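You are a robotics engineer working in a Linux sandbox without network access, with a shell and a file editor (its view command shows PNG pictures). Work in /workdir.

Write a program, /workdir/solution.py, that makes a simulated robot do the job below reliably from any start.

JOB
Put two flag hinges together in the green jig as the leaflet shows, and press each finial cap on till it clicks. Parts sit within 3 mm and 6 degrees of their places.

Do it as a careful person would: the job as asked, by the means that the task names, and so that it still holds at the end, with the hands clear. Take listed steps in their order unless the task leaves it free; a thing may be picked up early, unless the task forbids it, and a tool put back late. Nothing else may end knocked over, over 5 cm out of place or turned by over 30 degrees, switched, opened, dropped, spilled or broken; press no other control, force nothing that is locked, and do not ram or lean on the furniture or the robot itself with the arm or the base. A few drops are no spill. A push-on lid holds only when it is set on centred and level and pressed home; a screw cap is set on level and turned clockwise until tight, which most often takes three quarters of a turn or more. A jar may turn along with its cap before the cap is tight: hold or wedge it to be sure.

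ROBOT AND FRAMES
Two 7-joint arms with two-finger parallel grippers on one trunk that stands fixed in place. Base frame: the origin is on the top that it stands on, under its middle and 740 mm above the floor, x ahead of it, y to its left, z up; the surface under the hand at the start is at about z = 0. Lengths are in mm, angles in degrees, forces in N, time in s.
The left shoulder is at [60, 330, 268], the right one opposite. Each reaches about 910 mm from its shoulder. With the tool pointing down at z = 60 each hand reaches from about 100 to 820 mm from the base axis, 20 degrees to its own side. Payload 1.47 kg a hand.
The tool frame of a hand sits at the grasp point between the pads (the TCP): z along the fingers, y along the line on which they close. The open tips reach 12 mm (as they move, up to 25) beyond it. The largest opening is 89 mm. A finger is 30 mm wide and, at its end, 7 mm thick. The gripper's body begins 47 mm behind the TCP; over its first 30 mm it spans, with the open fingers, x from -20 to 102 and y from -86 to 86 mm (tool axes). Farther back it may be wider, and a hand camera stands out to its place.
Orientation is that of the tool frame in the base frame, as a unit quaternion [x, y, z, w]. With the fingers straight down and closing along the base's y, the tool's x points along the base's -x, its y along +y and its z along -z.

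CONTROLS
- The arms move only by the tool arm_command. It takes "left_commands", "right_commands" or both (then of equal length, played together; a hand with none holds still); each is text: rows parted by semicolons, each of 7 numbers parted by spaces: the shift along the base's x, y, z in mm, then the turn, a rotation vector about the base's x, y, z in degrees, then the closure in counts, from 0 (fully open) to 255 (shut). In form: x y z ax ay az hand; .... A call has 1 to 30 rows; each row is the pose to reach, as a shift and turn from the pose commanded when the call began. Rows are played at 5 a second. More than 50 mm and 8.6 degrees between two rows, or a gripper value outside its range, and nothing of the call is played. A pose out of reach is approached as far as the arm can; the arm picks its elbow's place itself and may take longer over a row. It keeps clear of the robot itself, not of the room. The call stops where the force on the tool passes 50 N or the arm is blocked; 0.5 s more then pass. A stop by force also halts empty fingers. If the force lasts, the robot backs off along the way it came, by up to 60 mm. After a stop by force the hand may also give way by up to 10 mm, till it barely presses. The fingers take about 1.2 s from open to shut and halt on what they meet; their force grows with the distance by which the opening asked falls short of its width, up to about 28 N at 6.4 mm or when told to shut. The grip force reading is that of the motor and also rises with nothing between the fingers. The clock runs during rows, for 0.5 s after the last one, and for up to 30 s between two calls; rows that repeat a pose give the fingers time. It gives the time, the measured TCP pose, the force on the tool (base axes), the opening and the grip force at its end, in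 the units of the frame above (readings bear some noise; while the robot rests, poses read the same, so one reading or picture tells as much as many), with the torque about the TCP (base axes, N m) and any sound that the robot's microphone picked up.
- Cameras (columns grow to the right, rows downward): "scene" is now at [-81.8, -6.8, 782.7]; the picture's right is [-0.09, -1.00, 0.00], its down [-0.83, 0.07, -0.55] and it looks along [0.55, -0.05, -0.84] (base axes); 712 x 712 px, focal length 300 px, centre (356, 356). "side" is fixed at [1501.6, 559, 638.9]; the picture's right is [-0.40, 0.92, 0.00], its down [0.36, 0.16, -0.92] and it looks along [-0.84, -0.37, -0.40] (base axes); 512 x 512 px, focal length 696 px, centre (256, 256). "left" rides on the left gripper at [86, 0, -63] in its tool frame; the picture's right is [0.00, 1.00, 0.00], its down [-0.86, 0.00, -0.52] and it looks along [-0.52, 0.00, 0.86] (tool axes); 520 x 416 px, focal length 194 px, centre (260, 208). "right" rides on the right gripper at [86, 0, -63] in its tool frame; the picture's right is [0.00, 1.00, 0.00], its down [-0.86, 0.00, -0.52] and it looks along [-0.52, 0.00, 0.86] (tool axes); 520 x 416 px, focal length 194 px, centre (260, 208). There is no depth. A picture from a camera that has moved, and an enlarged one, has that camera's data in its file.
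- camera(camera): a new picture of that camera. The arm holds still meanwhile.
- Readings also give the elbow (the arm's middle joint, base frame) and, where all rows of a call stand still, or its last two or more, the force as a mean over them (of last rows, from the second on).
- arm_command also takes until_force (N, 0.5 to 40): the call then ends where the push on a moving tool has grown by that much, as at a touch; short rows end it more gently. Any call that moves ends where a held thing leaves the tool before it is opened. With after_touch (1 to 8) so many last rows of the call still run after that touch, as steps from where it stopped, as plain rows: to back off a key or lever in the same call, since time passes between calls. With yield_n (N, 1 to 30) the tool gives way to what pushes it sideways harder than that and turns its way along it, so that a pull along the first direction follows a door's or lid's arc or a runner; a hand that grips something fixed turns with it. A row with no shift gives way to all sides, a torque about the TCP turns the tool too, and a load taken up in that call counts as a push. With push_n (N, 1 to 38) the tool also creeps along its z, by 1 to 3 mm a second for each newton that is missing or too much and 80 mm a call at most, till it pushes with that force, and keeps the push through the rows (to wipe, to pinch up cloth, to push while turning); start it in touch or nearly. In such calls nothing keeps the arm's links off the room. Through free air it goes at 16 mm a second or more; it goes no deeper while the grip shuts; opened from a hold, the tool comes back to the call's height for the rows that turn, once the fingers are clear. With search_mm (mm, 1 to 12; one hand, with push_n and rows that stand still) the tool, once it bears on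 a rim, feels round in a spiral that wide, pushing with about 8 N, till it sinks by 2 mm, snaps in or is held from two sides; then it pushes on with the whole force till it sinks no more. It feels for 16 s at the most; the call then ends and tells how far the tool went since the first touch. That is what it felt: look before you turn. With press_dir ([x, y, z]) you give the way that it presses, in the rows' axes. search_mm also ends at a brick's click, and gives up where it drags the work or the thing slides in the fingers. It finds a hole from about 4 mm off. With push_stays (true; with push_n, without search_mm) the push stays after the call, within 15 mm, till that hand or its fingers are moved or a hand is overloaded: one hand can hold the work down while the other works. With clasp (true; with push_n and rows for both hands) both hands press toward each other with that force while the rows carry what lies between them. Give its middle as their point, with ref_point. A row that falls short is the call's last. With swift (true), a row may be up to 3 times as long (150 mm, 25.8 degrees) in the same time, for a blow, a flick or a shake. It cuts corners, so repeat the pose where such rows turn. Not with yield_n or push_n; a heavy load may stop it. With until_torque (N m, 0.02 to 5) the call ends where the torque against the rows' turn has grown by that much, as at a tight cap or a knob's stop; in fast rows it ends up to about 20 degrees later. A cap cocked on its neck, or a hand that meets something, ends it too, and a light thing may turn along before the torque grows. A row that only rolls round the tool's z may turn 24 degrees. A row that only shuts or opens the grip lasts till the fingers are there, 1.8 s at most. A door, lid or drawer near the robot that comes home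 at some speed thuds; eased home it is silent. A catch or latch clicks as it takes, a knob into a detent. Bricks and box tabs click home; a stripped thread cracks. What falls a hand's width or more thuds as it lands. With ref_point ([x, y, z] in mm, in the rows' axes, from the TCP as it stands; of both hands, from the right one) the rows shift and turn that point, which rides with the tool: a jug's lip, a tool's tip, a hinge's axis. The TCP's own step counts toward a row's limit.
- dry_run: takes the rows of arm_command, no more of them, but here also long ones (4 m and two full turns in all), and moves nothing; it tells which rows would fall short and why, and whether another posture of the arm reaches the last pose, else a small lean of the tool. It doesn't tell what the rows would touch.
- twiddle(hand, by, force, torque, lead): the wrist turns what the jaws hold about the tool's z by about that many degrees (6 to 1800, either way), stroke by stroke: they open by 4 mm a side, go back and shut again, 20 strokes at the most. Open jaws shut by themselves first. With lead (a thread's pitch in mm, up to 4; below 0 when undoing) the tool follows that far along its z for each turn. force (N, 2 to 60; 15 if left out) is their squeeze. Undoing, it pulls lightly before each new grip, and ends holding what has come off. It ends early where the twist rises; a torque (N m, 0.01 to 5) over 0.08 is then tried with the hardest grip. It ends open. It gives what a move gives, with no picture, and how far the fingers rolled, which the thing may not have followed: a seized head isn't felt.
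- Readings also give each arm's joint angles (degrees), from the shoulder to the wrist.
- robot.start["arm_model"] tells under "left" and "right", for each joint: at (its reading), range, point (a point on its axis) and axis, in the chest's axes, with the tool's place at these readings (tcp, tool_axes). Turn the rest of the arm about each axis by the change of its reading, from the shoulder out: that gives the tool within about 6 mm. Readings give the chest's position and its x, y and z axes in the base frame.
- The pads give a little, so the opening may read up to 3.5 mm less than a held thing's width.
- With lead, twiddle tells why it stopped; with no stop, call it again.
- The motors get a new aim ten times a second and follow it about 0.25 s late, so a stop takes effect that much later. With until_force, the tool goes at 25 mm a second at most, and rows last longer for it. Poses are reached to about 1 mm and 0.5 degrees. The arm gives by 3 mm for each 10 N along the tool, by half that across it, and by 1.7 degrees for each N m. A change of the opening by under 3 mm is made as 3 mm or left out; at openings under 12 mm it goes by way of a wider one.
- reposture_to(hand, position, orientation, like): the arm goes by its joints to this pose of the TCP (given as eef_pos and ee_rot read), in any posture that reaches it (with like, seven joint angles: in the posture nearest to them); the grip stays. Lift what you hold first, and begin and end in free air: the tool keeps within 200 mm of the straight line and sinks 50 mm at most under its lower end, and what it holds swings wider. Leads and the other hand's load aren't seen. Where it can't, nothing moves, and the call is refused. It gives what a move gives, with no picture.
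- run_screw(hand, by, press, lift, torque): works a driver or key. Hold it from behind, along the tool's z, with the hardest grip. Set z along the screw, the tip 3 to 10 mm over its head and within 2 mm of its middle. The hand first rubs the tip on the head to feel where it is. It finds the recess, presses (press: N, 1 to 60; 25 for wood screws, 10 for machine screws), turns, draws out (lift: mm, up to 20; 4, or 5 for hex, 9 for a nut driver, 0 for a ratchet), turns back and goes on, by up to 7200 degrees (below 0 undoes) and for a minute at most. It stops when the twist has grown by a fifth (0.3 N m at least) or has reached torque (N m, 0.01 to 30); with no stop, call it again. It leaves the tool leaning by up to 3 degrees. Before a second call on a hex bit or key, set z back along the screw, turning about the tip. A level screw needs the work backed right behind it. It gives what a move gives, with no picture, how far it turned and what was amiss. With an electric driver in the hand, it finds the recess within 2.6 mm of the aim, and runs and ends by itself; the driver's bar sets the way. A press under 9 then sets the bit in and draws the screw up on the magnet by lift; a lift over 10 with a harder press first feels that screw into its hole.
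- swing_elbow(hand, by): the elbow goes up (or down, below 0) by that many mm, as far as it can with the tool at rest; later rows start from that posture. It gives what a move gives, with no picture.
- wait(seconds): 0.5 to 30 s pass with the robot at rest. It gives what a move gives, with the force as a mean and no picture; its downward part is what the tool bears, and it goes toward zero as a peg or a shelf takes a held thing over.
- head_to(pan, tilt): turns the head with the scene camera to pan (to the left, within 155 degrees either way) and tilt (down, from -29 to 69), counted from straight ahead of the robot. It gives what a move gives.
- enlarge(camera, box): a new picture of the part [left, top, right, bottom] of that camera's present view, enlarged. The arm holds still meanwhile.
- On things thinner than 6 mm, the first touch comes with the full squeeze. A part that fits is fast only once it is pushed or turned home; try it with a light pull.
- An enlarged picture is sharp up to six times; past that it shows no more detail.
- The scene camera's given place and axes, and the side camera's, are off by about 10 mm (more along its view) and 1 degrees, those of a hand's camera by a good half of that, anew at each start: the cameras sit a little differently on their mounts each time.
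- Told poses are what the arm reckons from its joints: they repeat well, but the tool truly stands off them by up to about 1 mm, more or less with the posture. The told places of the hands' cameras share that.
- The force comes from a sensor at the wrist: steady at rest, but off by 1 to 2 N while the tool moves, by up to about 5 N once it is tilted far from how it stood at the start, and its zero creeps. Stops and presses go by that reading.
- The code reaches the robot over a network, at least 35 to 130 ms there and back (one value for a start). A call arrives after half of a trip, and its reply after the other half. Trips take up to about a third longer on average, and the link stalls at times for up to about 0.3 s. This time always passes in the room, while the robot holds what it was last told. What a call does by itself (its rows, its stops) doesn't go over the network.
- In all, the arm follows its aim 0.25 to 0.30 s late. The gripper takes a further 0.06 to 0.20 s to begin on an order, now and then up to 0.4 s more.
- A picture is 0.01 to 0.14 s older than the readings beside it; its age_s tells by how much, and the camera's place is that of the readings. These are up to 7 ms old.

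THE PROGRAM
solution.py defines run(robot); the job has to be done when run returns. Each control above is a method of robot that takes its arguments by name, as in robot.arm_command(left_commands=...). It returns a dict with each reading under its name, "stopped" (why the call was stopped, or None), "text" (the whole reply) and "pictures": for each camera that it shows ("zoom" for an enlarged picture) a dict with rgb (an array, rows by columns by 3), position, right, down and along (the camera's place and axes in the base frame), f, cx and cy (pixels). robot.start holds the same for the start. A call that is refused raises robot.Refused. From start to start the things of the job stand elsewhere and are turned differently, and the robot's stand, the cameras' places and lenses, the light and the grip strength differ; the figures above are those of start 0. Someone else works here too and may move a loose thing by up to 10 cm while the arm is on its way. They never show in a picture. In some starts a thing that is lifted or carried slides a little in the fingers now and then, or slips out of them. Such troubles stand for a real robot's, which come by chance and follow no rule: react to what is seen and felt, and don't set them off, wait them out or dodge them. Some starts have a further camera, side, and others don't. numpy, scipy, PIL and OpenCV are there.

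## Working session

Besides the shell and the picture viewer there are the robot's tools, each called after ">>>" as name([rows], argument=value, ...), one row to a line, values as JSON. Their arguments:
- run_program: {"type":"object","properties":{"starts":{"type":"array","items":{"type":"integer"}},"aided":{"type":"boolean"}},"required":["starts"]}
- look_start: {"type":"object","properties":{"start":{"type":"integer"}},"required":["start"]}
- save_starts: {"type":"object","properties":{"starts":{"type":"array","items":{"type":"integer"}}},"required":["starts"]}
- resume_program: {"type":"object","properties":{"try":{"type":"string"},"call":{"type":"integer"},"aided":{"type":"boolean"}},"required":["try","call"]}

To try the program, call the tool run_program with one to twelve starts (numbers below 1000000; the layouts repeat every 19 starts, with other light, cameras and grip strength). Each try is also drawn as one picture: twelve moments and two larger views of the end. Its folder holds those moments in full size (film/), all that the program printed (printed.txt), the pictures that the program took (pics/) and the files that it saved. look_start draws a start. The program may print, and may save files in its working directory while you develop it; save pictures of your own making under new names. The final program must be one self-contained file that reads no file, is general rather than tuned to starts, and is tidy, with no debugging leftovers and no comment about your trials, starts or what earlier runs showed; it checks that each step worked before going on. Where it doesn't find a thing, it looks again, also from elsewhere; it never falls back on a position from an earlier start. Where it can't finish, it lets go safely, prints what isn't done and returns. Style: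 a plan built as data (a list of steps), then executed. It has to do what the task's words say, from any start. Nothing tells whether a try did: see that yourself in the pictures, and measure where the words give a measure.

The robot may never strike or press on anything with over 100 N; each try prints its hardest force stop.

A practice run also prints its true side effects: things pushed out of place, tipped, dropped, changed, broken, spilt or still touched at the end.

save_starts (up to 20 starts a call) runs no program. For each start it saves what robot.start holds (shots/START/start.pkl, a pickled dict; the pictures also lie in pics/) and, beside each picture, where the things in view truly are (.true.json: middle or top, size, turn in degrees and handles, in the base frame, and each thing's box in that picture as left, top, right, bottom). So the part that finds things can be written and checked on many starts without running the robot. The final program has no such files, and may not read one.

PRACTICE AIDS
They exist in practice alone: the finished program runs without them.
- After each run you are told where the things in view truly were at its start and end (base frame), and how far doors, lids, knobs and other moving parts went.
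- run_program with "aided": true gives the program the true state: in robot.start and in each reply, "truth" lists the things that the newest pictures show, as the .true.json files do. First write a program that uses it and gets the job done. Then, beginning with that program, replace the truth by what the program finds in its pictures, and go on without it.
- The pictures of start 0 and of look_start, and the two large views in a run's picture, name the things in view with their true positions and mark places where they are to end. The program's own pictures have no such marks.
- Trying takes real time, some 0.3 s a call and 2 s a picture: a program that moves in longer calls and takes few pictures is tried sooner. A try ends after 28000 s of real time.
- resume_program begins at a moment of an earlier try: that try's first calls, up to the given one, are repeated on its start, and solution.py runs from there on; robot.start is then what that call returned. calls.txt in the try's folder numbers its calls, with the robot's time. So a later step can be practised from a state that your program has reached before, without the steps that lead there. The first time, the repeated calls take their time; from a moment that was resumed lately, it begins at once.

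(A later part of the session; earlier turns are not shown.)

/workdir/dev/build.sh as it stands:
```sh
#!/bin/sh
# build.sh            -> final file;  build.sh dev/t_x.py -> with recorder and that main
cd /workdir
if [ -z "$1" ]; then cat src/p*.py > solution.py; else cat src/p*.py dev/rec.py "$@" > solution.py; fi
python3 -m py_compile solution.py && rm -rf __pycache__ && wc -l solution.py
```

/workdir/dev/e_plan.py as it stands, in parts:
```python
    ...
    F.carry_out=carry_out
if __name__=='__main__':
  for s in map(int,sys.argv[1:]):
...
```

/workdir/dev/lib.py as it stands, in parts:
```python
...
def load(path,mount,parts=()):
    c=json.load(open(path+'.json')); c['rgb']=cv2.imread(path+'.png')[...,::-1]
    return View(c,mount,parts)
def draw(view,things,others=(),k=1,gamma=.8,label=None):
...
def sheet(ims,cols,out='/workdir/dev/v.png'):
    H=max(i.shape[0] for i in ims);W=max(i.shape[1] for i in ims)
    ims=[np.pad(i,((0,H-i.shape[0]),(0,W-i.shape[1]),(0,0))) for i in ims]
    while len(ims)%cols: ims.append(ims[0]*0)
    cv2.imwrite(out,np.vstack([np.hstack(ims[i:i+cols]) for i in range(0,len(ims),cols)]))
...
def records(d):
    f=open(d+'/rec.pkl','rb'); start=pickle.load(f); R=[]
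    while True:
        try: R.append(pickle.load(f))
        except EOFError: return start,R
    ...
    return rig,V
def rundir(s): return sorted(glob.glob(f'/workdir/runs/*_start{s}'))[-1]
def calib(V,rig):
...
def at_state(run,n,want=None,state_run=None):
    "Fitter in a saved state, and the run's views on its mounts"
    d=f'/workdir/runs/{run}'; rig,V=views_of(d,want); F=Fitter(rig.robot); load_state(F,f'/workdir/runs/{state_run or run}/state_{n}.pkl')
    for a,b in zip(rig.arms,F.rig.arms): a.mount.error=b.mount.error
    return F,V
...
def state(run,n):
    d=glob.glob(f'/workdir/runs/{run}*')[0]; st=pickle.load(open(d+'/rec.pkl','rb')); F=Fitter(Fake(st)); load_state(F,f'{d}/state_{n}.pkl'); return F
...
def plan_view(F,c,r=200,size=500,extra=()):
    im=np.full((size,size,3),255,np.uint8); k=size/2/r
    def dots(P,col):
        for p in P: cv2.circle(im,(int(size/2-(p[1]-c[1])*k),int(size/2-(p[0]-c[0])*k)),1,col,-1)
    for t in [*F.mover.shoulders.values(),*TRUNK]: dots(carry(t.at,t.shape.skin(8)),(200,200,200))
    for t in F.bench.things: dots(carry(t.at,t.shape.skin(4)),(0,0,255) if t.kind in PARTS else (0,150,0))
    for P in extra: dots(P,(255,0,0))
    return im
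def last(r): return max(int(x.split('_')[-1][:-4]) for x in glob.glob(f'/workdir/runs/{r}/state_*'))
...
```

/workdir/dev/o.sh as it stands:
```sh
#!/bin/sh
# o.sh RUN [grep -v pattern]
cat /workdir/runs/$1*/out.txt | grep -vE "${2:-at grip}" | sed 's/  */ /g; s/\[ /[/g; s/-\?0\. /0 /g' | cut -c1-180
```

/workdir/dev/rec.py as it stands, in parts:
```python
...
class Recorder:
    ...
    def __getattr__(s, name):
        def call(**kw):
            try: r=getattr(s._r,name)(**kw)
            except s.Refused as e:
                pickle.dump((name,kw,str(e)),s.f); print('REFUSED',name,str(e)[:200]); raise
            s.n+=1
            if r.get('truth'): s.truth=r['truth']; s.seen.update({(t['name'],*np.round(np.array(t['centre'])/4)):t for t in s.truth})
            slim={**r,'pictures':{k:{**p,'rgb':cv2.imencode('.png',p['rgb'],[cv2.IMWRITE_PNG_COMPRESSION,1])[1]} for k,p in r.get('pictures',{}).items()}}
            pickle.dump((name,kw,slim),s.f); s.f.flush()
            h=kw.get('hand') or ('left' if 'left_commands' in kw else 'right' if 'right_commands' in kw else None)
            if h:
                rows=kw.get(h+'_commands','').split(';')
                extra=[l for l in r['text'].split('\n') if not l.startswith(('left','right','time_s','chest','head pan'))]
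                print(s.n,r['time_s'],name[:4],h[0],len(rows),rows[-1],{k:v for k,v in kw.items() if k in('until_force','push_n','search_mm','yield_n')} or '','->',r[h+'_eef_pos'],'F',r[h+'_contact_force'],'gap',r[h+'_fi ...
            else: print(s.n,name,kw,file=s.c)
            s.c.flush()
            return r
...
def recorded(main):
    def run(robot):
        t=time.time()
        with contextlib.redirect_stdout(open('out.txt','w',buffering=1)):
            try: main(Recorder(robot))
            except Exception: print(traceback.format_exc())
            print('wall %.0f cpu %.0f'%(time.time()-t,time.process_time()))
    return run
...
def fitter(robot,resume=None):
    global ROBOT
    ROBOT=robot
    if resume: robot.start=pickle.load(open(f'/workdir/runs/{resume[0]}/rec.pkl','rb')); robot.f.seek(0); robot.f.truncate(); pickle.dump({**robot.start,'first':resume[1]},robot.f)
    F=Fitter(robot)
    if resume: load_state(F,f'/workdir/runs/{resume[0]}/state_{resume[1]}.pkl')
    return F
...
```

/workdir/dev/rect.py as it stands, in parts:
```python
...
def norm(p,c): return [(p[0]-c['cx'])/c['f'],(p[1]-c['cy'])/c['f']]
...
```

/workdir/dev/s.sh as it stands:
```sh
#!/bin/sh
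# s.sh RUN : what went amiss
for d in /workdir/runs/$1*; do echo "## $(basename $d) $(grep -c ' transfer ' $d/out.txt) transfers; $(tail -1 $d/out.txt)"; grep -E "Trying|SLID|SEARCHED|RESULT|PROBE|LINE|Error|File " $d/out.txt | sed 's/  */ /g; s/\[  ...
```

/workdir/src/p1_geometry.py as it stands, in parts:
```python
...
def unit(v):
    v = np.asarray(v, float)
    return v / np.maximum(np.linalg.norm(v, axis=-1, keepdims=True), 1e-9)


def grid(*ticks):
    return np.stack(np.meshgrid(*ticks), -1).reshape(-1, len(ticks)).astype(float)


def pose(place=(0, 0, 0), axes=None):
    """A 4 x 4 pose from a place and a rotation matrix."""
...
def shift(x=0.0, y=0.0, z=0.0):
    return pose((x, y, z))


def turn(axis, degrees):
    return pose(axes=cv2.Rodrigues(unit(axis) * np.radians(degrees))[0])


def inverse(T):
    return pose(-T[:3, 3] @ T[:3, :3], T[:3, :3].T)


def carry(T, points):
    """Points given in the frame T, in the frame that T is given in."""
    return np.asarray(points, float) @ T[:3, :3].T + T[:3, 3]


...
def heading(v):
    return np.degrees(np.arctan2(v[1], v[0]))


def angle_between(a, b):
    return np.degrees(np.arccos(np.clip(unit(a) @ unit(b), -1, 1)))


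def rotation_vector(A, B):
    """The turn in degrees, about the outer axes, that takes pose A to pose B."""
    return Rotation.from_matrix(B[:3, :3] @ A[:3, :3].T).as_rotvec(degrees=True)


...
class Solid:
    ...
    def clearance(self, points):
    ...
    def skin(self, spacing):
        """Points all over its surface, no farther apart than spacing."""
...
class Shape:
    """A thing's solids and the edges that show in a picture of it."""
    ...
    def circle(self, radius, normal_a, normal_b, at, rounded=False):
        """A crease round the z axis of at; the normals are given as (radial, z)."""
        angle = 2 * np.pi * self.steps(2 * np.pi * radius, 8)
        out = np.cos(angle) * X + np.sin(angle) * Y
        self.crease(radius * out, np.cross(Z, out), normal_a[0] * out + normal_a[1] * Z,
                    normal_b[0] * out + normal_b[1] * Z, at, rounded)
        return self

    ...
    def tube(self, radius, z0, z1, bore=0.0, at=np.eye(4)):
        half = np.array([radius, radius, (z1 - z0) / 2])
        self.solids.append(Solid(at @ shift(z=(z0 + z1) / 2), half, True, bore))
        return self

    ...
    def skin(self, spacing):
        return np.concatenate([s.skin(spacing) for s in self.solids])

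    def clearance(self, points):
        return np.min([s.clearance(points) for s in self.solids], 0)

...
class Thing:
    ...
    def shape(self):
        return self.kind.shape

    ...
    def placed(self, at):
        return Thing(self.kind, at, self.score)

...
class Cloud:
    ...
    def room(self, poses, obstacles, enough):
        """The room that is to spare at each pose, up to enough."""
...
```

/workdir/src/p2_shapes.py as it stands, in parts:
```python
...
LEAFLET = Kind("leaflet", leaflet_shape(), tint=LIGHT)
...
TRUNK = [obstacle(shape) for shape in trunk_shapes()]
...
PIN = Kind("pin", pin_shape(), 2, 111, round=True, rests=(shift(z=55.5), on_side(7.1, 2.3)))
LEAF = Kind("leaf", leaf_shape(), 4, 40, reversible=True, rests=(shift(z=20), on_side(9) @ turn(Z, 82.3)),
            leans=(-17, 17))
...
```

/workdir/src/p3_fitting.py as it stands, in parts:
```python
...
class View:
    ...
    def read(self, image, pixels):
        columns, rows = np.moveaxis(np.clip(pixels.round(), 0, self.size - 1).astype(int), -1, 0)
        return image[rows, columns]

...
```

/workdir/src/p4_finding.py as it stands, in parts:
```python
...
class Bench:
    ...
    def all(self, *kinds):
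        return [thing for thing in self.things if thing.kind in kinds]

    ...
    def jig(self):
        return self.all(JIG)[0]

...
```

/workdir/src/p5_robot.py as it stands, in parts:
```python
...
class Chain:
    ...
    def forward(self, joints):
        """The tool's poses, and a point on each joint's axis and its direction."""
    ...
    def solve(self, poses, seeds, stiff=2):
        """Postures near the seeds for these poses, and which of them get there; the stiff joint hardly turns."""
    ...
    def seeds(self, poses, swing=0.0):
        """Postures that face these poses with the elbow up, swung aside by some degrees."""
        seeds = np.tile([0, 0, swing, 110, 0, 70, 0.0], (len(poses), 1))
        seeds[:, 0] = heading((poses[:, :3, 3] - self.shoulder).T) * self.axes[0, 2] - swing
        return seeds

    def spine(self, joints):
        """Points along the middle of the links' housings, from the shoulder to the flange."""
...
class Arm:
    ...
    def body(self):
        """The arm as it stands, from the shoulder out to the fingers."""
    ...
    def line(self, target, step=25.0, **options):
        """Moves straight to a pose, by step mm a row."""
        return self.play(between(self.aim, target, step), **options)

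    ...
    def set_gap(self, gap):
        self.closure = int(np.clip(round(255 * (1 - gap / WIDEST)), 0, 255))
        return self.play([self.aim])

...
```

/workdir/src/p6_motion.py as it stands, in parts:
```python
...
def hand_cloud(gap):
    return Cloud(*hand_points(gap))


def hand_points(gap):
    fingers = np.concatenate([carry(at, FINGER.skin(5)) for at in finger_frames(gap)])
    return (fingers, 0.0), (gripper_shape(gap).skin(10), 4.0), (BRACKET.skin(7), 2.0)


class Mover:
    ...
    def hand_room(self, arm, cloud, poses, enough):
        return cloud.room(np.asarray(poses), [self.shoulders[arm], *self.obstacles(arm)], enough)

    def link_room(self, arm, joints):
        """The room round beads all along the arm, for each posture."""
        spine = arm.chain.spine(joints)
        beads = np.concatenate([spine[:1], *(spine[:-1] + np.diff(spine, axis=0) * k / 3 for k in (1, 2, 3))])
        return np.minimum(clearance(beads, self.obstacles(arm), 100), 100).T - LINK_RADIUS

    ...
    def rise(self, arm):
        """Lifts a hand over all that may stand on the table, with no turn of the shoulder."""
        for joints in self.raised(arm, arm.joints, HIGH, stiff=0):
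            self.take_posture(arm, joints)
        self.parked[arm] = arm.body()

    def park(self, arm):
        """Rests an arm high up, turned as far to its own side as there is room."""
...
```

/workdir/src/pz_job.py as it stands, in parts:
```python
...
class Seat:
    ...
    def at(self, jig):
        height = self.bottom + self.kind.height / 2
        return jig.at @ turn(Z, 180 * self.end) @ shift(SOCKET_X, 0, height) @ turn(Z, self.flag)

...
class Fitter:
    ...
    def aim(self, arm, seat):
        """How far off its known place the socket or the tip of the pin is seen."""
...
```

```bash
cd /workdir; sh dev/s.sh 028 16; grep -h -i "sound" runs/028*/out.txt | awk '{printf "%.1f ",$3}'
```

```text
## 028_start12 8 transfers; wall 3367 cpu 1932
 325 SLID [1.9 0.1 0. ] [0.1 -2.4 -0. ] 0.71 gap 10.0
      6 put the lower leaf of hinge 1: the left arm has no clear way.
RESULT Not done: put the lower leaf of hinge 1 1577.2 clicks 0

## 028_start13 7 transfers; wall 1017 cpu 275
 30 LINE instead False
      6 put the pin of hinge 1: the pin is not seen where it was.
RESULT Not done: put the pin of hinge 1 547.1 clicks 0

## 028_start14 15 transfers; wall 1339 cpu 241
 30 LINE instead it fell short
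 160 SEARCHED [0. 0.6 -1. ]
 204 SLID [-1.7 -0. 2.5] [-0. 0.5 0. ] 0.76 gap 2.7
 228 SLID [-2.4 0.1 2.1] [-0.1 -0.1 0.2] 0.79 gap 2.7
RESULT ok 970.7 clicks 2
444 heard: snap;462 heard: snap;
## 028_start15 12 transfers; wall 1682 cpu 526
 196 SEARCHED [-0.6 0.9 7.8]
 200 SLID [0.8 0.1 -1.1] [-0.3 2.3 0. ] 0.82 gap 10.1
 211 SEARCHED [-4.1 -1.2 -0.2]
      2 put the upper leaf of hinge 2: the fingers did not close on the leaf.
put the upper leaf of hinge 2: the leaf is not seen where it was.
put the upper leaf of hinge 2: the fingers did not close on the leaf.
put the upper leaf of hinge 2: the leaf is not seen where it was.
put the upper leaf of hinge 2: no leaf can be taken there.
RESULT Not done: put the upper leaf of hinge 2 1037.0 clicks 0
332 left the tool;
## 028_start16 14 transfers; wall 1315 cpu 259
 112 SLID [1.6 -0.2 1.7] [0.3 2.3 -0.1] 0.83 gap 10.1
 119 SLID [3. 0.1 -0.7] [-0.1 -2. 0. ] 0.86 gap 10.1
put the cap of hinge 1: the cap is not seen where it was.
RESULT ok 871.5 clicks 2
410 heard: snap;422 heard: snap;
## 028_start17 18 transfers; wall 1924 cpu 382
 164 SLID [3. -0.1 0.4] [0.1 -4.9 0. ] 0.71 gap 10.0
 170 SEARCHED [2.5 2.5 7.7]
 174 SLID [0.5 -0. 2.2] [0.1 1.5 0. ] 0.76 gap 10.0
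 176 SLID [0.7 -0. -3.5] [-0. 1.1 -0. ] 0.74 gap 10.0
 185 SEARCHED [2.3 2.6 7.1]
 189 SLID [1.2 0. -1.4] [-0.1 2.9 -0. ] 0.72 gap 9.6
 200 SEARCHED [2.2 3.1 7.6]
put the pin of hinge 1: the left arm stopped on its way: stopped (left hand): the held thing left the tool; the commanded pose is now the measured one
 225 SEARCHED [-0.8 -2.2 -1.1]
 260 SLID [-0.1 0.4 1.3] [-0.4 -4.8 0.5] 0.77 gap 10.0
 271 SEARCHED [3.4 0.2 5.8]
 275 SLID [-1.2 -0.1 -0.1] [0.1 -3.5 -0.1] 0.72 gap 10.0
 277 SLID [-0.7 -0. -1.5] [-0. 3.1 0. ] 0.73 gap 10.0
 286 SEARCHED [0.7 -0.3 4.7]
 290 SLID [-2.3 0.2 -3. ] [-0.3 2.6 0.4] 0.68 gap 10.0
 297 SLID [-1.4 -0.1 2.1] [0.2 1.2 -0.2] 0.76 gap 10.0
65 leant on something;204 left the tool;610 heard: snap;622 heard: snap;
## 028_start18 6 transfers; wall 1469 cpu 642
      6 make room for the hinges: the fingers met something on their way to the leaf.
RESULT Not done: make room for the hinges 505.0 clicks 0

0.7 0.1 0.9 0.8 0.1 0.7 0.2 -1.6 -0.3 1.8 0.8 0.1 1.9 -0.6 0.4 0.5 1.1 
```

```bash
cd /workdir && sh dev/o.sh 028_start13 "at grip" | grep -A14 "== .* pin of hinge 1" | head -24;  sh dev/o.sh 028_start13 | grep -E "^pin|^jig"; echo; sh dev/o.sh 028_start18 "at grip|\| off|Trying|==|exam" | tail -22; grep -E "out of reach|STOP" runs/028_start18/cmds.txt | sed -E 's/^([0-9]+) .*-> (\[[^]]*\]).*(row [0-9]+: .*)/\1 \2 \3/' | cut -c1-150 | head
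```

```text
== 148 put the pin of hinge 1 in its place 369.1
 148 transfer right pin [104.4 27.6 59.5] tilt 0 s0.0 w 10 21 hold [12.6 0 37.4] tilts -22 -23 cost 8.0 to [226. 318. 64.] cpu 189
 151 sight [-21.1 -7.6 0 ] [0 0 0.] 0.46
 152 TROUBLE the pin is not seen where it was
 158 examined pin [104.4 27.6 59.5] tilt 0 s0.0 False
Trying to put the pin of hinge 1 in its place: the pin is not seen where it was.
== 158 put the pin of hinge 1 in its place 392.3
 158 transfer right pin [104.4 26.5 59.5] tilt 0 s0.0 w 10 21 hold [8.5 0 40.3] tilts -15 -15 cost 8.1 to [226. 318. 64.] cpu 195
 161 sight [-19.5 3.9 0 ] [0 0 -0.] 0.75
 162 TROUBLE the pin is not seen where it was
 166 examined pin [104.4 26.5 59.5] tilt 0 s0.0 False
Trying to put the pin of hinge 1 in its place: the pin is not seen where it was.
== 175 put the pin of hinge 1 in its place 441.6
 175 transfer right pin [104.1 28. 59.5] tilt 0 s0.0 w 10 21 hold [12.6 0 37.4] tilts -23 -23 cost 8.5 to [226. 318. 64.] cpu 227
 178 sight [-21.3 -5.7 0 ] [0 0 0.] 0.56
 179 TROUBLE the pin is not seen where it was
 185 examined pin [104.1 28. 59.5] tilt 0 s0.0 False
Trying to put the pin of hinge 1 in its place: the pin is not seen where it was.
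== 185 put the pin of hinge 1 in its place 458.2
 185 transfer right pin [104.7 26.1 59.5] tilt 0 s0.0 w 10 21 hold [12.6 0 37.4] tilts -22 -23 cost 8.1 to [226. 318. 64.] cpu 234
 188 sight [-20.3 3.4 0 ] [0 0 0.] 0.92
 189 TROUBLE the pin is not seen where it was
 193 examined pin [104.7 26.1 59.5] tilt 0 s0.0 False
Trying to put the pin of hinge 1 in its place: the pin is not seen where it was.
jig [226.3 249.6 41. ] tilt 0 s0.6
pin board [140.8 -42.4 16.5] tilt 0 s0.6 | off [1.8 -0.4 -0.5] tilt 0
pin [104.4 27.6 59.5] tilt 0 s0.0 | off [1.4 -1.4 -0.5] tilt 0
pin [105.7 -22.8 59.5] tilt 0 s0.0 | off [1.7 -1.8 -0.5] tilt 0

jig [224.5 248.4 41. ] tilt 0 s0.6
 114 transfer right leaf [180.5 323.1 20 ] tilt 0 s10.4 w 3 14 hold [44.1 0 0.1] tilts -37 -38 cost 40.7 to [-69. 188. 20.] cpu 352
 117 sight [1.6 0.7 1.1] [-0.1 0.1 0 ] 0.79
 119 sight [0.4 -0.1 -0.2] [0.2 0 0 ] 0.75
 122 TROUBLE the fingers met something on their way to the leaf
jig [224.5 248.4 41. ] tilt 0 s0.6
 128 transfer right leaf [180.7 323. 20 ] tilt 0 s10.6 w 3 14 hold [44.1 0 0.1] tilts -37 -38 cost 45.9 to [-69. 188. 20.] cpu 446
 131 sight [1.3 0.6 0.9] [-0.1 0.1 0 ] 0.81
 133 sight [0.3 0 0.1] [0 -0.2 0 ] 0.73
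 136 TROUBLE the fingers met something on their way to the leaf
jig [224.5 248.4 41. ] tilt 0 s0.6
 142 transfer right leaf [180.5 323. 20 ] tilt 0 s10.8 w 3 14 hold [44.1 0 0.1] tilts -37 -38 cost 50.8 to [-69. 188. 20.] cpu 539
 145 sight [1.7 0.6 0.9] [-0.2 0.2 -0.1] 0.79
 147 sight [0.2 -0.1 -0.2] [0.1 -0.1 0 ] 0.72
 150 TROUBLE the fingers met something on their way to the leaf
jig [224.5 248.4 41. ] tilt 0 s0.6
 155 transfer right leaf [180.5 322.9 20 ] tilt 0 s11.1 w 3 14 hold [44.1 0 0.1] tilts -37 -38 cost 56.0 to [-69. 188. 20.] cpu 632
 158 sight [1.3 0.7 1.1] [-0.1 0.1 0 ] 0.80
 160 sight [0.2 0 0 ] [0 0.1 -0.1] 0.72
 163 TROUBLE the fingers met something on their way to the leaf
RESULT Not done: make room for the hinges 505.0 clicks 0
wall 1469 cpu 642
```

```bash
cd /workdir && sed -n '118,122p' runs/028_start18/cmds.txt | cut -c1-200; cat >> dev/lib.py <<'E'
def texts(run,*N):
    f=open(f'/workdir/runs/{run}/rec.pkl','rb'); pickle.load(f); n=0
    while n<max(N):
        r=pickle.load(f); n+= not isinstance(r[2],str)
        if n in N and not isinstance(r[2],str):
            h=r[1].get('hand') or ('left' if 'left_commands' in r[1] else 'right')
            print(n,r[0],h,r[2].get(h+'_eef_pos'),r[2].get(h+'_joint angles'),[l for l in r[2]['text'].split('\n') if not l.startswith(('left_','right_','time_s','chest','head pan')) and 'joints allow' not in l])
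E
cat > dev/e_x.py <<'E'
exec(open('/workdir/dev/lib.py').read())
texts('028_start18',120,121); texts('028_start17',64,65,66); texts('028_start14',30)
ims=[]
F,V=at_state('028_start13',148,{151,161})
p=min(F.bench.all(PIN),key=lambda t:-t.at[1,3])
for n in(151,161): ims.append(cv2.resize(draw(V[n],[p]),(400,320)))
F=state('028_start18',114); p=min(F.bench.all(LEAF),key=lambda t:t.at[1,3]); ims.append(plan_view(F,p.middle,200,400))
F=state('028_start12',last('028_start12')); ims.append(plan_view(F,F.bench.jig.middle,500,400,[carry(t.at,t.shape.skin(20)) for a in F.rig.arms for t in a.body()])); print([(a.joints,a.at[:3,3]) for a in F.rig.arms],[a.side for a in F.mover.working])
ims=[np.pad(i,((0,400-i.shape[0]),(0,0),(0,0))) for i in ims]
sheet(ims,4)
E
python3 dev/e_x.py; grep -E " (repo|arm_) l " runs/028_start12/cmds.txt | tail -4 | cut -c1-150
```

```text
118 323.3 arm_ r 3  3.48 37.31 -46.52 -0.15 0.06 0.02 215 {'until_force': 5.0} -> [182.1, 311.7, 79.8] F [-0.5, -0.5, -0.4] gap 13.5 0.0   
119 enlarge {'camera': 'right', 'box': [165, 113, 361, 270]}
120 324.6 arm_ r 8  1.35 20.96 -28.02 0.23 -0.00 0.00 215 {'until_force': 5.0} -> [182.5, 316.5, 73.2] F [-0.6, -0.6, -0.2] gap 13.5 0.1   
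121 325.8 arm_ r 21  0.55 18.51 -25.46 0.23 0.27 -0.12 215 {'until_force': 5.0} -> [182.5, 316.4, 73.3] F [-0.7, -0.5, -0.3] gap 13.5 0.1   
122 327.4 arm_ r 5  -4.42 -42.70 52.94 0.15 0.21 -0.14 215  -> [177.9, 273.5, 125.2] F [-0.6, -0.4, -0.2] gap 13.5 0.0   
120 arm_command right [182.5, 316.5, 73.2] [80.9, 35.0, 4.6, 108.0, 64.0, -0.6, 112.2] ["right hand out of reach, approached as far as the arm can: row 3 (row 3: the arm would meet the robot's body; short by 4.0 mm and 0.0 degrees)"]
121 arm_command right [182.5, 316.4, 73.3] [80.9, 35.0, 4.6, 108.0, 64.0, -0.6, 112.2] ["right hand out of reach, approached as far as the arm can: row 3 (row 3: the arm would meet the robot's body; short by 4.0 mm and 0.0 degrees)"]
64 reposture_to left [311.8, 363.2, 487.7] [-9.9, -43.5, -2.4, 112.5, 5.5, 99.0, 85.2] []
65 reposture_to left [139.2, 340.0, 380.8] [-121.3, -83.2, -6.9, 138.2, 22.4, 136.6, 73.5] ['the left upper arm leant on something, up to 7 N']
66 enlarge right None None ['2.57 times; it has an f, cx and cy of its own']
30 arm_command right [231.1, 239.5, 391.1] [68.8, 21.6, 8.9, 63.9, -7.5, 88.3, 36.1] ['right hand out of reach, approached as far as the arm can: row 2 (row 2: the arm would meet the other arm; short by 12.0 mm and 4.0 degrees)']
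[(array([149.2,  32.4,   4.2,  61.3,   0.4, 115.5,  66.9]), array([-379.4,  104.7,  290.8])), (array([61. , 41.1,  0.6, 75.1, 15.6, 31. , 52.8]), array([413.9, 356.7, 209.2]))] ['right']
380 1288.4 arm_ l 1 0.00 0.00 0.00 0.00 0.00 0.00 215  -> [-379.4, 104.7, 290.8] F [0.7, -0.4, -0.7] gap 14.0 0.2   
394 1367.0 arm_ l 1 0.00 0.00 0.00 0.00 0.00 0.00 215  -> [-379.4, 104.7, 290.8] F [0.6, -0.7, -0.5] gap 14.0 0.1   
408 1435.7 arm_ l 1 0.00 0.00 0.00 0.00 0.00 0.00 215  -> [-379.4, 104.7, 290.8] F [0.9, -0.3, -0.8] gap 14.0 0.0   
422 1512.9 arm_ l 1 0.00 0.00 0.00 0.00 0.00 0.00 215  -> [-379.4, 104.7, 290.8] F [1.0, -0.5, -0.7] gap 14.0 0.0   
```

View /workdir/dev/v.png

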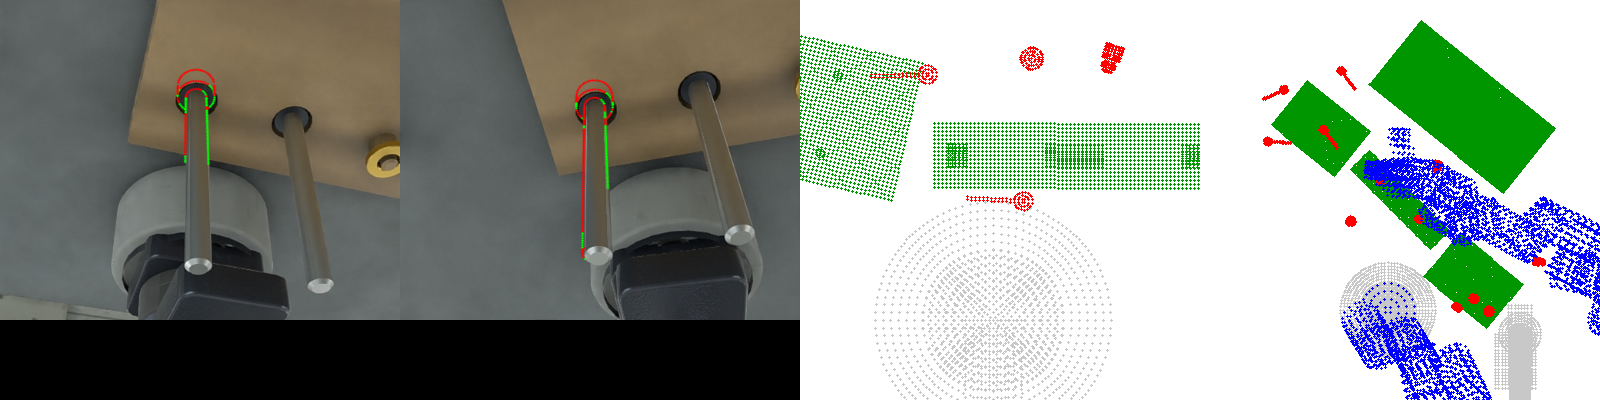

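```bash
cd /workdir && cat >> dev/lib.py <<'E'
def timeline(run,name,tol=2.5,lo=0,hi=1e9):
    f=open(f'/workdir/runs/{run}/rec.pkl','rb'); pickle.load(f); n=0; seen=[]
    while n<hi:
        try: r=pickle.load(f)
        except EOFError: break
        if isinstance(r[2],str): continue
        n+=1
        for t in r[2].get('truth') or ():
            if name in t['name'] and all(np.linalg.norm(np.subtract(t['centre'],c))>tol for c in seen):
                seen.append(t['centre'])
                if n>=lo: print(n,r[0][:4],t['centre'],t.get('yaw'),t.get('tilt'),end='; ')
    print()
E
cat > dev/e_x.py <<'E'
exec(open('/workdir/dev/lib.py').read())
timeline('028_start17','leaflet')
st,R=records('/workdir/runs/028_start17'); R=[r for r in R if not isinstance(r[2],str)]
print([ (i+1) for i,r in enumerate(R[:70]) if any('leaflet' in t['name'] for t in r[2].get('truth') or ())][-12:])
print(st['arm_model']['left']['range'])
print(sorted(int(x.split('_')[-1][:-4]) for x in glob.glob('/workdir/runs/028_start17/state_*'))[:4])
F=state('028_start17',min(int(x.split('_')[-1][:-4]) for x in glob.glob('/workdir/runs/028_start17/state_*')))
L=F.bench.all(LEAFLET)[0]; print(L.middle,heading(L.at[:,0]))
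a=F.rig.arms[0]; q=np.linspace(R[63][2]['left_joint angles'],R[64][2]['left_joint angles'],12)
F.bench.things=[L]; F.mover.parked[F.rig.arms[1]]=[]
r=F.mover.link_room(a,q); print(r.min(1),r.argmin(1)); print(a.chain.forward(q)[0][:,:3,3].round()[::2].tolist())
print(F.mover.hand_room(a,hand_cloud(89),a.chain.forward(q)[0],100))
print(R[64][1]['like'], R[63][2]['time_s'],R[64][2]['time_s'])
E
python3 dev/e_x.py; sh dev/o.sh 028_start17 "at grip|\| off" | sed -n '/pin of hinge 1/,/lower leaf of hinge 1/p' | head -32 | cut -c1-130
```

```text
1 repo [331.0, 472.0, 133.0] 52.0 0; 65 repo [328.0, 528.0, 133.0] 41.0 0; 
[49, 50, 51, 52, 53, 57, 58, 59, 60, 64, 65, 66]
[[-175.0, 175.0], [-116.0, 118.0], [-175.0, 175.0], [-3.0, 181.0], [-175.0, 175.0], [-95.0, 178.0], [-175.0, 175.0]]
[49, 148, 204, 228]
[332.24 473.02 132.72] 51.84984626420641
[ 33.1   33.1   33.09  33.09  24.47  12.18   0.41  -9.83 -16.53 -17.04 -15.83 -25.36] [0 0 0 0 0 0 0 0 0 0 1 1]
[[312.0, 364.0, 488.0], [242.0, 410.0, 472.0], [178.0, 418.0, 454.0], [135.0, 399.0, 435.0], [119.0, 370.0, 414.0], [128.0, 346.0, 392.0]]
[100.   100.   100.   100.   100.    97.13  88.06  78.58  68.69  58.4   47.72  36.65]
[-52.00702361885766, -93.57988748479112, -6.21673081146622, 143.81986265490232, 15.369124619203872, 112.72740898220263, 135.5782760140916] 143.5 146.5
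== 148 put the pin of hinge 1 in its place 399.9
 148 transfer left pin [609.5 361.4 59.5] tilt 0 s0.0 w 10 21 hold [0 0 41.] tilts 0 0 cost 1.9 to [491. 243. 64.] cpu 245
 151 sight [0.1 -2.3 0 ] [0 0 -0.] 0.74
 153 sight [-0.1 -0.1 0 ] [0 0 -0.] 0.78
 159 load [-0.4 0 -1.1] [-0.3 -1. 0 ] 0.73 gap 10.0
 161 sound 1.755037104789082
 164 SLID [3. -0.1 0.4] [0.1 -4.9 0 ] 0.71 gap 10.0
 166 load [-0.1 0 0 ] [-0.1 0 0 ] 0.70 gap 10.0
 167 aim [0.5 -0.2 0 ] 0.91
 169 lowered 7.9 of 9
 170 SEARCHED [2.5 2.5 7.7]
 174 SLID [0.5 0 2.2] [0.1 1.5 0 ] 0.76 gap 10.0
 176 SLID [0.7 0 -3.5] [0 1.1 0 ] 0.74 gap 10.0
 178 sound 0.8449884425719603
 181 load [-0.8 0 -0.1] [0.1 0.5 0 ] 0.75 gap 10.0
 182 aim [0.5 0 -0.1] 0.91
 184 lowered 7.5 of 9
 185 SEARCHED [2.3 2.6 7.1]
 189 SLID [1.2 0 -1.4] [-0.1 2.9 0 ] 0.72 gap 9.6
 191 load [0 -0.1 0 ] [0 0.1 0 ] 0.75 gap 9.6
 193 sound 0.1303118752903032
 196 load [0 0 0.] [0 -0.2 0 ] 0.73 gap 9.6
 197 aim [0.4 0.1 -0.1] 0.91
 199 lowered 7.5 of 9
 200 SEARCHED [2.2 3.1 7.6]
 202 TROUBLE the pin does not come to rest where it should
Trying to put the pin of hinge 1 in its place: the left arm stopped on its way: stopped (left hand): the held thing left the tool;
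== 204 put the pin of hinge 1 in its place 538.7
 204 transfer left pin [649. 386.1 59.5] tilt 0 s0.0 w 10 21 hold [0 0 41.] tilts 0 0 cost 1.7 to [491. 243. 64.] cpu 258
 208 sight [1.7 1.7 0 ] [0 0 0.] 0.76
 210 sight [-0.6 0.6 0 ] [0 0 0.] 0.81
 216 load [-0.4 0.1 -1. ] [-0.3 -1. 0 ] 0.73 gap 9.6
```

```bash
cd /workdir && cat > dev/e_self.py <<'E'
exec(open('/workdir/dev/lib.py').read())
import os
def harvest(d):
    c=d+'/post.pkl'
    if not os.path.exists(c):
        f=open(d+'/rec.pkl','rb'); prev=pickle.load(f); out=[]; n=0
        while True:
            try: name,kw,r=pickle.load(f)
            except EOFError: break
            ok=not isinstance(r,str); n+=ok
            if name in('reposture_to','arm_command'):
                h=kw.get('hand') or ('left' if 'left_commands' in kw else 'right'); o='left' if h=='right' else 'right'
                why=re.search(r'row \d+: ([^;]*);',r['text']) if ok else None
                out.append(dict(n=n,name=name,h=h,like=kw.get('like'),q0=prev.get(h+'_joint angles'),q=r[h+'_joint angles'] if ok else None,qo=prev.get(o+'_joint angles'),gap=prev.get(h+'_finger_gap'),why=why and why[1] if ok else r))
                if ok: prev=r
        pickle.dump(out,open(c,'wb'))
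    return pickle.load(open(c,'rb'))
ALL=[(d[-11:],e) for d in sorted(glob.glob('/workdir/runs/*')) if os.path.exists(d+'/rec.pkl') and int(d.split('/')[-1][:3])>=(int(sys.argv[1]) if len(sys.argv)>1 else 11) for e in harvest(d)]
if __name__=='__main__':
    F=state('028_start17',49)
    dq=[np.abs(np.subtract(e['like'],e['q'])).max() for d,e in ALL if e['like'] and e['q']]
    print(len(dq),np.percentile(dq,[50,90,99]))
    for d,e in ALL:
        if e['like'] and e['q'] and np.abs(np.subtract(e['like'],e['q'])).max()>22:
            a=F.rig.arms[e['h']=='right']; T=a.chain.forward(np.array([e['like']]))[0][0]
            print(d,e['n'],e['h'][0],np.round(e['like']).astype(int),np.round(np.subtract(e['q'],e['like'])[:3]).astype(int),T[:3,3].round().astype(int))
E
python3 dev/e_self.py
```

```text
4267 [ 1.4   5.   12.49]
/011_start5 59 r [ -28    2    0   85    7   97 -118] [ 23   0 -24] [ 481 -521  406]
/011_start5 109 r [ 10  -1   0 101  25  77 -63] [-23   0  23] [ 527 -151  356]
/023_start2 792 l [-24   1   0 104  -3  68  22] [-34   0  34] [526 553 312]
/026_start3 150 r [ 76   1   0 121   9  57  91] [-26   0  26] [151 133 200]
/026_start5 114 r [-44   1   0  89   0  82   1] [ 33   0 -34] [ 428 -681  406]
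/026_start6 47 r [-21   2   0  94   7  81 -67] [ 22   0 -22] [ 536 -482  362]
/026_start6 128 r [-28   1   0  87  -7  87  62] [ 22   0 -23] [ 480 -588  406]
/026_start8 144 l [  8  12   0  73   8  93 -81] [ 2 10  2] [577 222 406]
/027_start5 116 r [-44   1   0  89   0  82   1] [ 33   0 -33] [ 428 -681  406]
028_start12 188 l [126 -52  13 105 -23 151 -82] [ 47   5 -15] [ 84 318 521]
028_start17 65 l [-52 -94  -6 144  15 113 136] [-69  10  -1] [139 340 381]
```

```bash
cd /workdir && cat > dev/t_dry.py <<'E'
def main(robot):
    F=fitter(robot); L,R=F.rig.arms; rng=np.random.default_rng(1); out=[]
    F.mover.rise(L); F.mover.rise(R); F.mover.park(L)
    R.line(pose((420,0,300),R.aim[:3,:3]))
    for gap in (14,76):
        R.set_gap(gap)
        for k in range(900):
            c=np.array([(60,330),(60,330),(0,0),(60,-330)][k%4]); az=rng.uniform(*[(-100,10),(-100,10),(-100,40),(-90,90)][k%4]); d=turn(Z,az)[:3,0]
            z=rng.uniform(0,60) if k%4!=1 and k%3 else rng.uniform(60,450)
            tilt=rng.uniform(0,45); A=turn(Z,rng.uniform(-180,180))
            A=A@turn(Y,tilt)@inverse(A)@turn(Z,rng.uniform(-170,170))@pose(axes=R.aim[:3,:3])
            P=[pose(np.r_[c,z]+s*d)@A for s in (300,0)]
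            q,ok=R.chain.solve(P[0][None],R.chain.seeds(P[0][None]))
            if not ok[0]: continue
            rows='; '.join(' '.join('%.2f'%v for v in (*(p[:3,3]-R.aim[:3,3]),*rotation_vector(R.aim,p)))+' %d'%R.closure for p in P)
            try: t=robot._r.dry_run(right_commands=rows)['text']
            except robot.Refused as e: t='REFUSED '+str(e)
            out.append((gap,k%4,P,t,L.joints))
            if len(out)<12: print(t[:600].replace('\n',' | '))
    pickle.dump(out,open('dry.pkl','wb'))
run=recorded(main)
E
sh dev/build.sh dev/t_dry.py; cat > dev/e_x.py <<'E'
__name__='x'
exec(open('/workdir/dev/e_self.py').read())
F=state('028_start17',49); D=[]
for d,e in ALL:
    if e['like'] and e['q']:
        a=F.rig.arms[e['h']=='right']; T,P,_=a.chain.forward(np.array([e['like']]))
        D.append((np.linalg.norm((P[0,5]-a.chain.shoulder)[:2]),abs(e['like'][1]),abs(e['q'][0]-e['like'][0])))
D=np.array(D)
for lo,hi in zip((0,60,100,130,160,200),(60,100,130,160,200,900)):
    m=(D[:,0]>=lo)&(D[:,0]<hi)&(D[:,1]>12); print('wrist',lo,m.sum(),D[m,2].max(initial=0).round())
for lo,hi in zip((0,1,2,3,5,8,12),(1,2,3,5,8,12,20)):
    m=(D[:,1]>=lo)&(D[:,1]<hi); print('q2',lo,m.sum(),D[m,2].max(initial=0).round())
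E
python3 dev/e_x.py
```

```text
2676 solution.py
wrist 0 19 6.0
wrist 60 25 69.0
wrist 100 72 8.0
wrist 130 102 5.0
wrist 160 461 6.0
wrist 200 2278 8.0
q2 0 79 33.0
q2 1 140 34.0
q2 2 95 23.0
q2 3 214 15.0
q2 5 351 11.0
q2 8 431 7.0
q2 12 804 8.0
```

>>> run_program(starts=[0], aided=true)

```text
start 0: the program ran to its end; ended at 114 s after 1256 calls; force stops 0; side effects: none; picture: runs/029_start0/film.png
truly, at the start (base frame, mm): headed hinge pin middle [283.0, 168.0, 60.0], turned -165.0 degrees; flag leaf middle [656.0, 60.0, 27.0], turned -14.0 degrees; flag leaf middle [769.0, -13.0, 32.0], turned -130.0 degrees; red thrust ring middle [512.0, -117.0, 11.0], turned 130.0 degrees; brass washer middle [185.0, 143.0, 28.0], turned -165.0 degrees; headed hinge pin middle [235.0, 156.0, 60.0], turned -165.0 degrees; flag leaf middle [682.0, -26.0, 32.0], turned 124.0 degrees; flag leaf middle [524.0, -72.0, 20.0], turned 121.0 degrees; red thrust ring middle [387.0, -71.0, 4.0], turned 33.0 degrees; brass washer middle [138.0, 130.0, 28.0], turned -165.0 degrees; black finial cap middle [257.0, -93.0, 9.0], turned -39.0 degrees; black finial cap middle [377.0, 122.0, 9.0], turned 154.0 degrees; flag hinge pair leaflet middle [587.0, -265.0, 133.0], turned -169.0 degrees; wooden pin board middle [222.0, 116.0, 17.0], turned -165.0 degrees
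truly, at the end (base frame, mm): headed hinge pin middle [283.0, 168.0, 60.0], turned -165.0 degrees; flag leaf middle [656.0, 60.0, 27.0], turned -14.0 degrees; flag leaf middle [769.0, -13.0, 32.0], turned -130.0 degrees; red thrust ring middle [512.0, -117.0, 11.0], turned 130.0 degrees; brass washer middle [185.0, 143.0, 28.0], turned -165.0 degrees; headed hinge pin middle [235.0, 156.0, 60.0], turned -165.0 degrees; flag leaf middle [682.0, -26.0, 32.0], turned 124.0 degrees; flag leaf middle [524.0, -72.0, 20.0], turned 121.0 degrees; red thrust ring middle [387.0, -71.0, 4.0], turned 33.0 degrees; brass washer middle [138.0, 130.0, 28.0], turned -165.0 degrees; black finial cap middle [257.0, -93.0, 9.0], turned -39.0 degrees; black finial cap middle [377.0, 122.0, 9.0], turned 154.0 degrees; wooden pin board middle [222.0, 116.0, 17.0], turned -165.0 degrees; flag hinge pair leaflet middle [587.0, -265.0, 133.0], turned -169.0 degrees
```

```bash
cd /workdir && cat runs/029_start0/out.txt | cut -c1-420
```

```text
right hand would fall short: row 2 (row 2: the arm would meet the other arm; short by 221.0 mm and 0.0 degrees; no clear posture reaches the last pose from here)
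right hand would fall short: row 2 (row 2: the arm would meet the other arm; short by 209.0 mm and 0.0 degrees; no clear posture reaches the last pose from here)
right hand would fall short: row 2 (row 2: the arm would meet the robot's body; short by 94.0 mm and 0.0 degrees; no clear posture reaches the last pose from here)
right hand would fall short: row 2 (row 2: joint 2, 4 at its end (1 is at the shoulder); short by 132.0 mm and 0.0 degrees; no clear posture reaches the last pose from here)
right hand would fall short: row 1, 2 (row 1: joint 7 at its end (1 is at the shoulder); short by 145.0 mm and 60.0 degrees; no clear posture reaches the last pose from here)
right hand would fall short: row 1, 2 (row 1: joint 7 at its end (1 is at the shoulder); short by 100.0 mm and 66.0 degrees; no clear posture reaches the last pose from here)
right hand would fall short: row 2 (row 2: the arm would meet the robot's body; short by 68.0 mm and 0.0 degrees; no clear posture reaches the last pose from here)
right hand would fall short: row 2 (row 2: joint 4 at its end (1 is at the shoulder); short by 175.0 mm and 0.0 degrees; no clear posture reaches the last pose from here)
right hand would fall short: row 1, 2 (row 1: joint 7 at its end (1 is at the shoulder); short by 38.0 mm and 13.0 degrees; no clear posture reaches the last pose from here)
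right hand would fall short: row 2 (row 2: the arm would meet the other arm; short by 194.0 mm and 0.0 degrees; no clear posture reaches the last pose from here)
right hand would fall short: row 2 (row 2: the arm would meet the robot's body; short by 94.0 mm and 0.0 degrees; no clear posture reaches the last pose from here)
wall 496 cpu 10
```

```bash
cd /workdir && cat > dev/e_dry.py <<'E'
exec(open('/workdir/dev/lib.py').read())
F=state('028_start17',49); L,R=F.rig.arms
D=[]
for gap,k,P,t,ql in pickle.load(open('/workdir/runs/029_start0/dry.pkl','rb')):
    m=re.search(r'short: row 2 \(row 2: ([^;]*); short by ([\d.]+) mm and ([\d.]+)',t)
    if m and float(m[3])<1:
        T=pose(unit(P[0][:3,3]-P[1][:3,3])*float(m[2]))@P[1]; q,ok=R.chain.solve(T[None],R.chain.seeds(T[None])); D.append((gap,k,m[1],T,q[0],ok[0]))
F.rig.readings['left_joint angles']=ql; at=L.chain.forward(ql[None])[0][0]; F.rig.readings['left_eef_pos']=at[:3,3]; F.rig.readings['left_ee_rot']=Rotation.from_matrix(at[:3,:3]).as_quat()
LB=L.body()
if __name__=='__main__':
  from collections import Counter
  print(Counter((k,w[:40]) for _,k,w,*_ in D))
  for why,obs in (('body',TRUNK),('other arm',LB+TRUNK[3:]),('itself',[F.mover.shoulders[R],TRUNK[2]])):
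    for k in range(4):
        rows=[]
        for gap,kk,w,T,q,ok in D:
            if kk==k and why in w:
                up=shift(z=500); O=[o.placed(up@o.at) for o in obs]
                h=hand_cloud(gap).room((up@T)[None],O,150)[0]
                sp=R.chain.spine(q[None]); b=np.concatenate([sp[:1],*(sp[:-1]+np.diff(sp,axis=0)*j/3 for j in(1,2,3))])[:,0]
                b=b[np.linalg.norm(b-R.chain.shoulder,axis=1)>200] if why=='itself' else b
                l=clearance(b+500*Z,O,200).min()-48
                rows.append((h,l))
        if rows:
            r=np.array(rows); print(why,k,len(r),'hand',np.percentile(r[:,0],[0,25,50,75,95,100]).round(),'min(hand,link-10)',np.percentile(np.minimum(r[:,0],r[:,1]-10),[0,25,50,75,95,100]).round())
E
python3 dev/e_dry.py
```

```text
Counter({(1, 'the arm would meet the other arm'): 205, (2, "the arm would meet the robot's body"): 168, (3, "the arm would meet the robot's body"): 153, (0, 'the arm would meet the other arm'): 151, (0, "the arm would meet the robot's body"): 65, (3, 'joint 4 at its end (1 is at the shoulder'): 25, (1, "the arm would meet the robot's body"): 9, (2, 'the arm would meet the other arm'): 7, (1, 'joint 1 at its end (1 is at the shoulder'): 2, (1, 'joint 1, 7 at its end (1 is at the shoul'): 2, (1, 'joint 7 at its end (1 is at the shoulder'): 2, (3, 'joint 2, 4 at its end (1 is at the shoul'): 1, (3, 'joint 2, 7 at its end (1 is at the shoul'): 1, (3, 'joint 7 at its end (1 is at the shoulder'): 1, (1, 'the arm is stretched'): 1})
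body 0 65 hand [-28.   6.  11.  19.  28.  37.] min(hand,link-10) [-28.   6.  11.  19.  23.  23.]
body 1 9 hand [ 2. 17. 19. 34. 64. 73.] min(hand,link-10) [-5.  8. 18. 23. 23. 23.]
body 2 168 hand [-35. -17. -14. -11.  -1.  55.] min(hand,link-10) [-56. -19. -15. -12.  -4.  23.]
body 3 153 hand [-32.  15.  32.  65. 108. 138.] min(hand,link-10) [-35.  14.  19.  23.  23.  23.]
other arm 0 151 hand [-37.   5.  21.  45.  89. 105.] min(hand,link-10) [-42. -13.  -5.   2.  10.  25.]
other arm 1 205 hand [-37.  -4.   5.  14.  46.  99.] min(hand,link-10) [-53. -16.  -6.   1.  13.  29.]
other arm 2 7 hand [ 5. 17. 34. 50. 75. 85.] min(hand,link-10) [-21. -14. -12.  -2.  17.  24.]
```

```bash
cd /workdir && cat > dev/e_x.py <<'E'
__name__='x'
exec(open('/workdir/dev/e_dry.py').read())
ims=[]
for gapv in (14,76):
  for ks in ((0,1),(3,)):
    im=np.full((500,500,3),255,np.uint8)
    for p in hand_cloud(gapv).points: cv2.circle(im,(int(250+p[1]*1.2),int(250-p[0]*1.2)),1,(190,190,190),-1)
    for gap,k,w,T,q,ok in D:
        if k in ks and 'body' in w and gap==gapv:
            c=np.array([60,330 if k<2 else -330]); h=carry(T,(0,0,-75))[2]
            p=carry(inverse(T),(*c,h)); tilt=angle_between(T[:3,2],-Z)
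            cv2.circle(im,(int(250+p[1]*1.2),int(250-p[0]*1.2)),4 if tilt<20 else 2,(255,0,0) if h<150 else (0,0,255),-1)
    for r in (100,150): cv2.circle(im,(250,250),int(r*1.2),(0,160,0),1)
    ims.append(im[30:470,40:460])
sheet(ims,4)
E
python3 dev/e_x.py
```

```text
(no output)
```

View /workdir/dev/v.png

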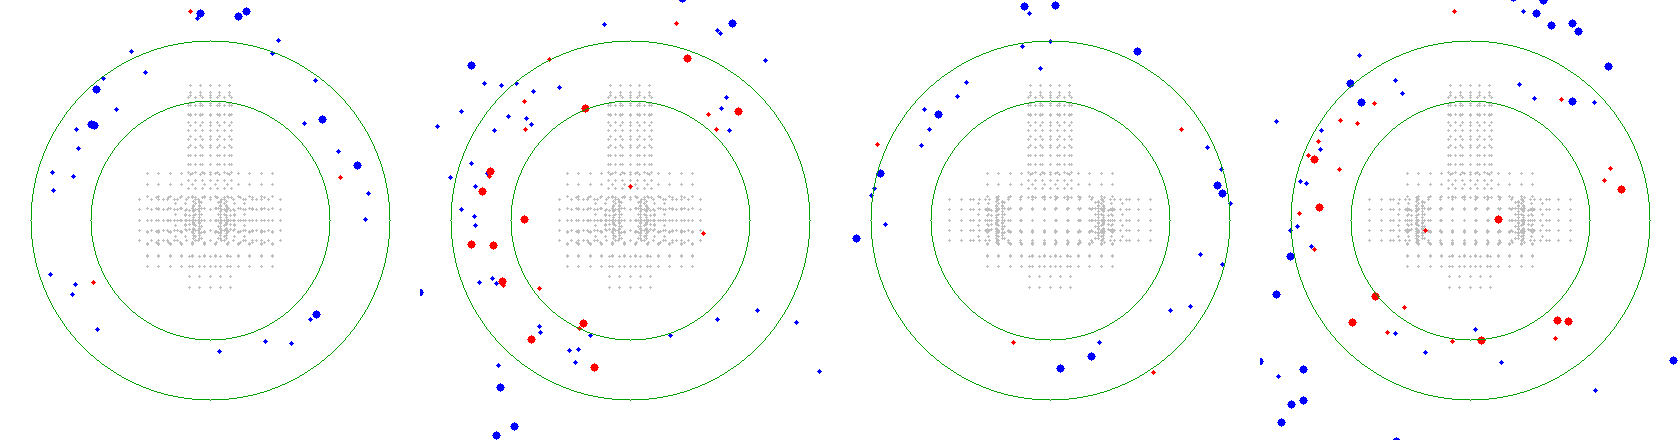

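```bash
cd /workdir && cat > dev/e_x.py <<'E'
__name__='x'
exec(open('/workdir/dev/e_dry.py').read())
def pts(gap,T): 
    hp=hand_points(gap); return carry(T,np.concatenate([hp[0][0],hp[1][0]]))
S=[pts(g,T)-[60,330,0] for g,k,w,T,q,ok in D if k<2 and 'body' in w]
best=[]
for a,b,H in grid(np.arange(60,100,3),np.arange(44,76,3),(130,150,160,170,190)):
    r=np.array([np.min(np.where(p[:,2]<H,np.hypot(p[:,0],p[:,1])-(a+(b-a)*np.clip(p[:,2],0,H)/H),99)) for p in S]); best.append((np.minimum(np.abs(r),8).mean(),a,b,H,np.percentile(r,[5,25,50,75,90]).round()))
print(sorted(best,key=lambda b:b[0])[:3])
_,a,b,H,_=min(best,key=lambda b:b[0])
rows=[]
for g,k,w,T,q,ok in D:
    if k==3 and 'body' in w:
        p=pts(g,T)-[60,-330,0]; h=np.min(np.where(p[:,2]<H,np.hypot(p[:,0],p[:,1])-(a+(b-a)*np.clip(p[:,2],0,H)/H),99))
        sp=R.chain.spine(q[None])[:,0]; col=Shape(1).tube(48,0,324,at=shift(60,-330)); foot=Shape(1).tube(55,0,155,at=shift(60,-330))
        if h>8: rows.append((h,col.clearance(sp[7:]).min()-48,foot.clearance(sp[7:]).min()-48,q[1],q[3],q[5],T[2,3],np.linalg.norm((R.chain.forward(q[None])[1][0,5]-R.chain.shoulder)[:2]),ok))
rows=np.array(rows); print(len(rows)); print(np.percentile(rows,[0,10,25,50,75,90,100],axis=0).round())
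# other arm
rows=[]
for g,k,w,T,q,ok in D:
    if 'other' in w and ok:
        up=shift(z=500); O=[o.placed(up@o.at) for o in LB+TRUNK[3:]]
        h=hand_cloud(g).room((up@T)[None],O,150)[0]
        sp=R.chain.spine(q[None]); bd=np.concatenate([sp[:1],*(sp[:-1]+np.diff(sp,axis=0)*j/3 for j in(1,2,3))])[:,0]
        rows.append((h,clearance(bd+500*Z,O,200).min()-48))
r=np.array(rows); print(len(r),[(m,((r[:,0]>m)&(r[:,1]>10+m2)).sum()) for m,m2 in((0,0),(6,6),(10,10),(14,14),(10,0),(14,4))])
E
python3 dev/e_x.py
```

```text
[(np.float64(4.744072961521284), np.float64(87.0), np.float64(50.0), np.float64(190.0), array([-15.,  -7.,  -1.,   3.,   7.])), (np.float64(4.7458881194954206), np.float64(87.0), np.float64(53.0), np.float64(170.0), array([-15.,  -6.,  -1.,   3.,   7.])), (np.float64(4.770370578236388), np.float64(84.0), np.float64(50.0), np.float64(190.0), array([-13.,  -6.,   0.,   5.,   9.]))]
96
[[   8.   46.  131. -106.  134.   18.    1.    5.    0.]
 [  14.   59.  180. -106.  148.   42.   11.   21.    0.]
 [  30.   71.  204.  -94.  158.   63.   25.   34.    0.]
 [  65.   79.  226.  -67.  167.   91.   64.  101.    0.]
 [  99.   93.  237.  -46.  167.  104.  235.  164.    1.]
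 [  99.  126.  272.  -38.  167.  116.  313.  188.    1.]
 [ 100.  209.  310.   13.  167.  131.  347.  369.    1.]]
352 [(0, np.int64(106)), (6, np.int64(49)), (10, np.int64(25)), (14, np.int64(14)), (10, np.int64(58)), (14, np.int64(26))]
```

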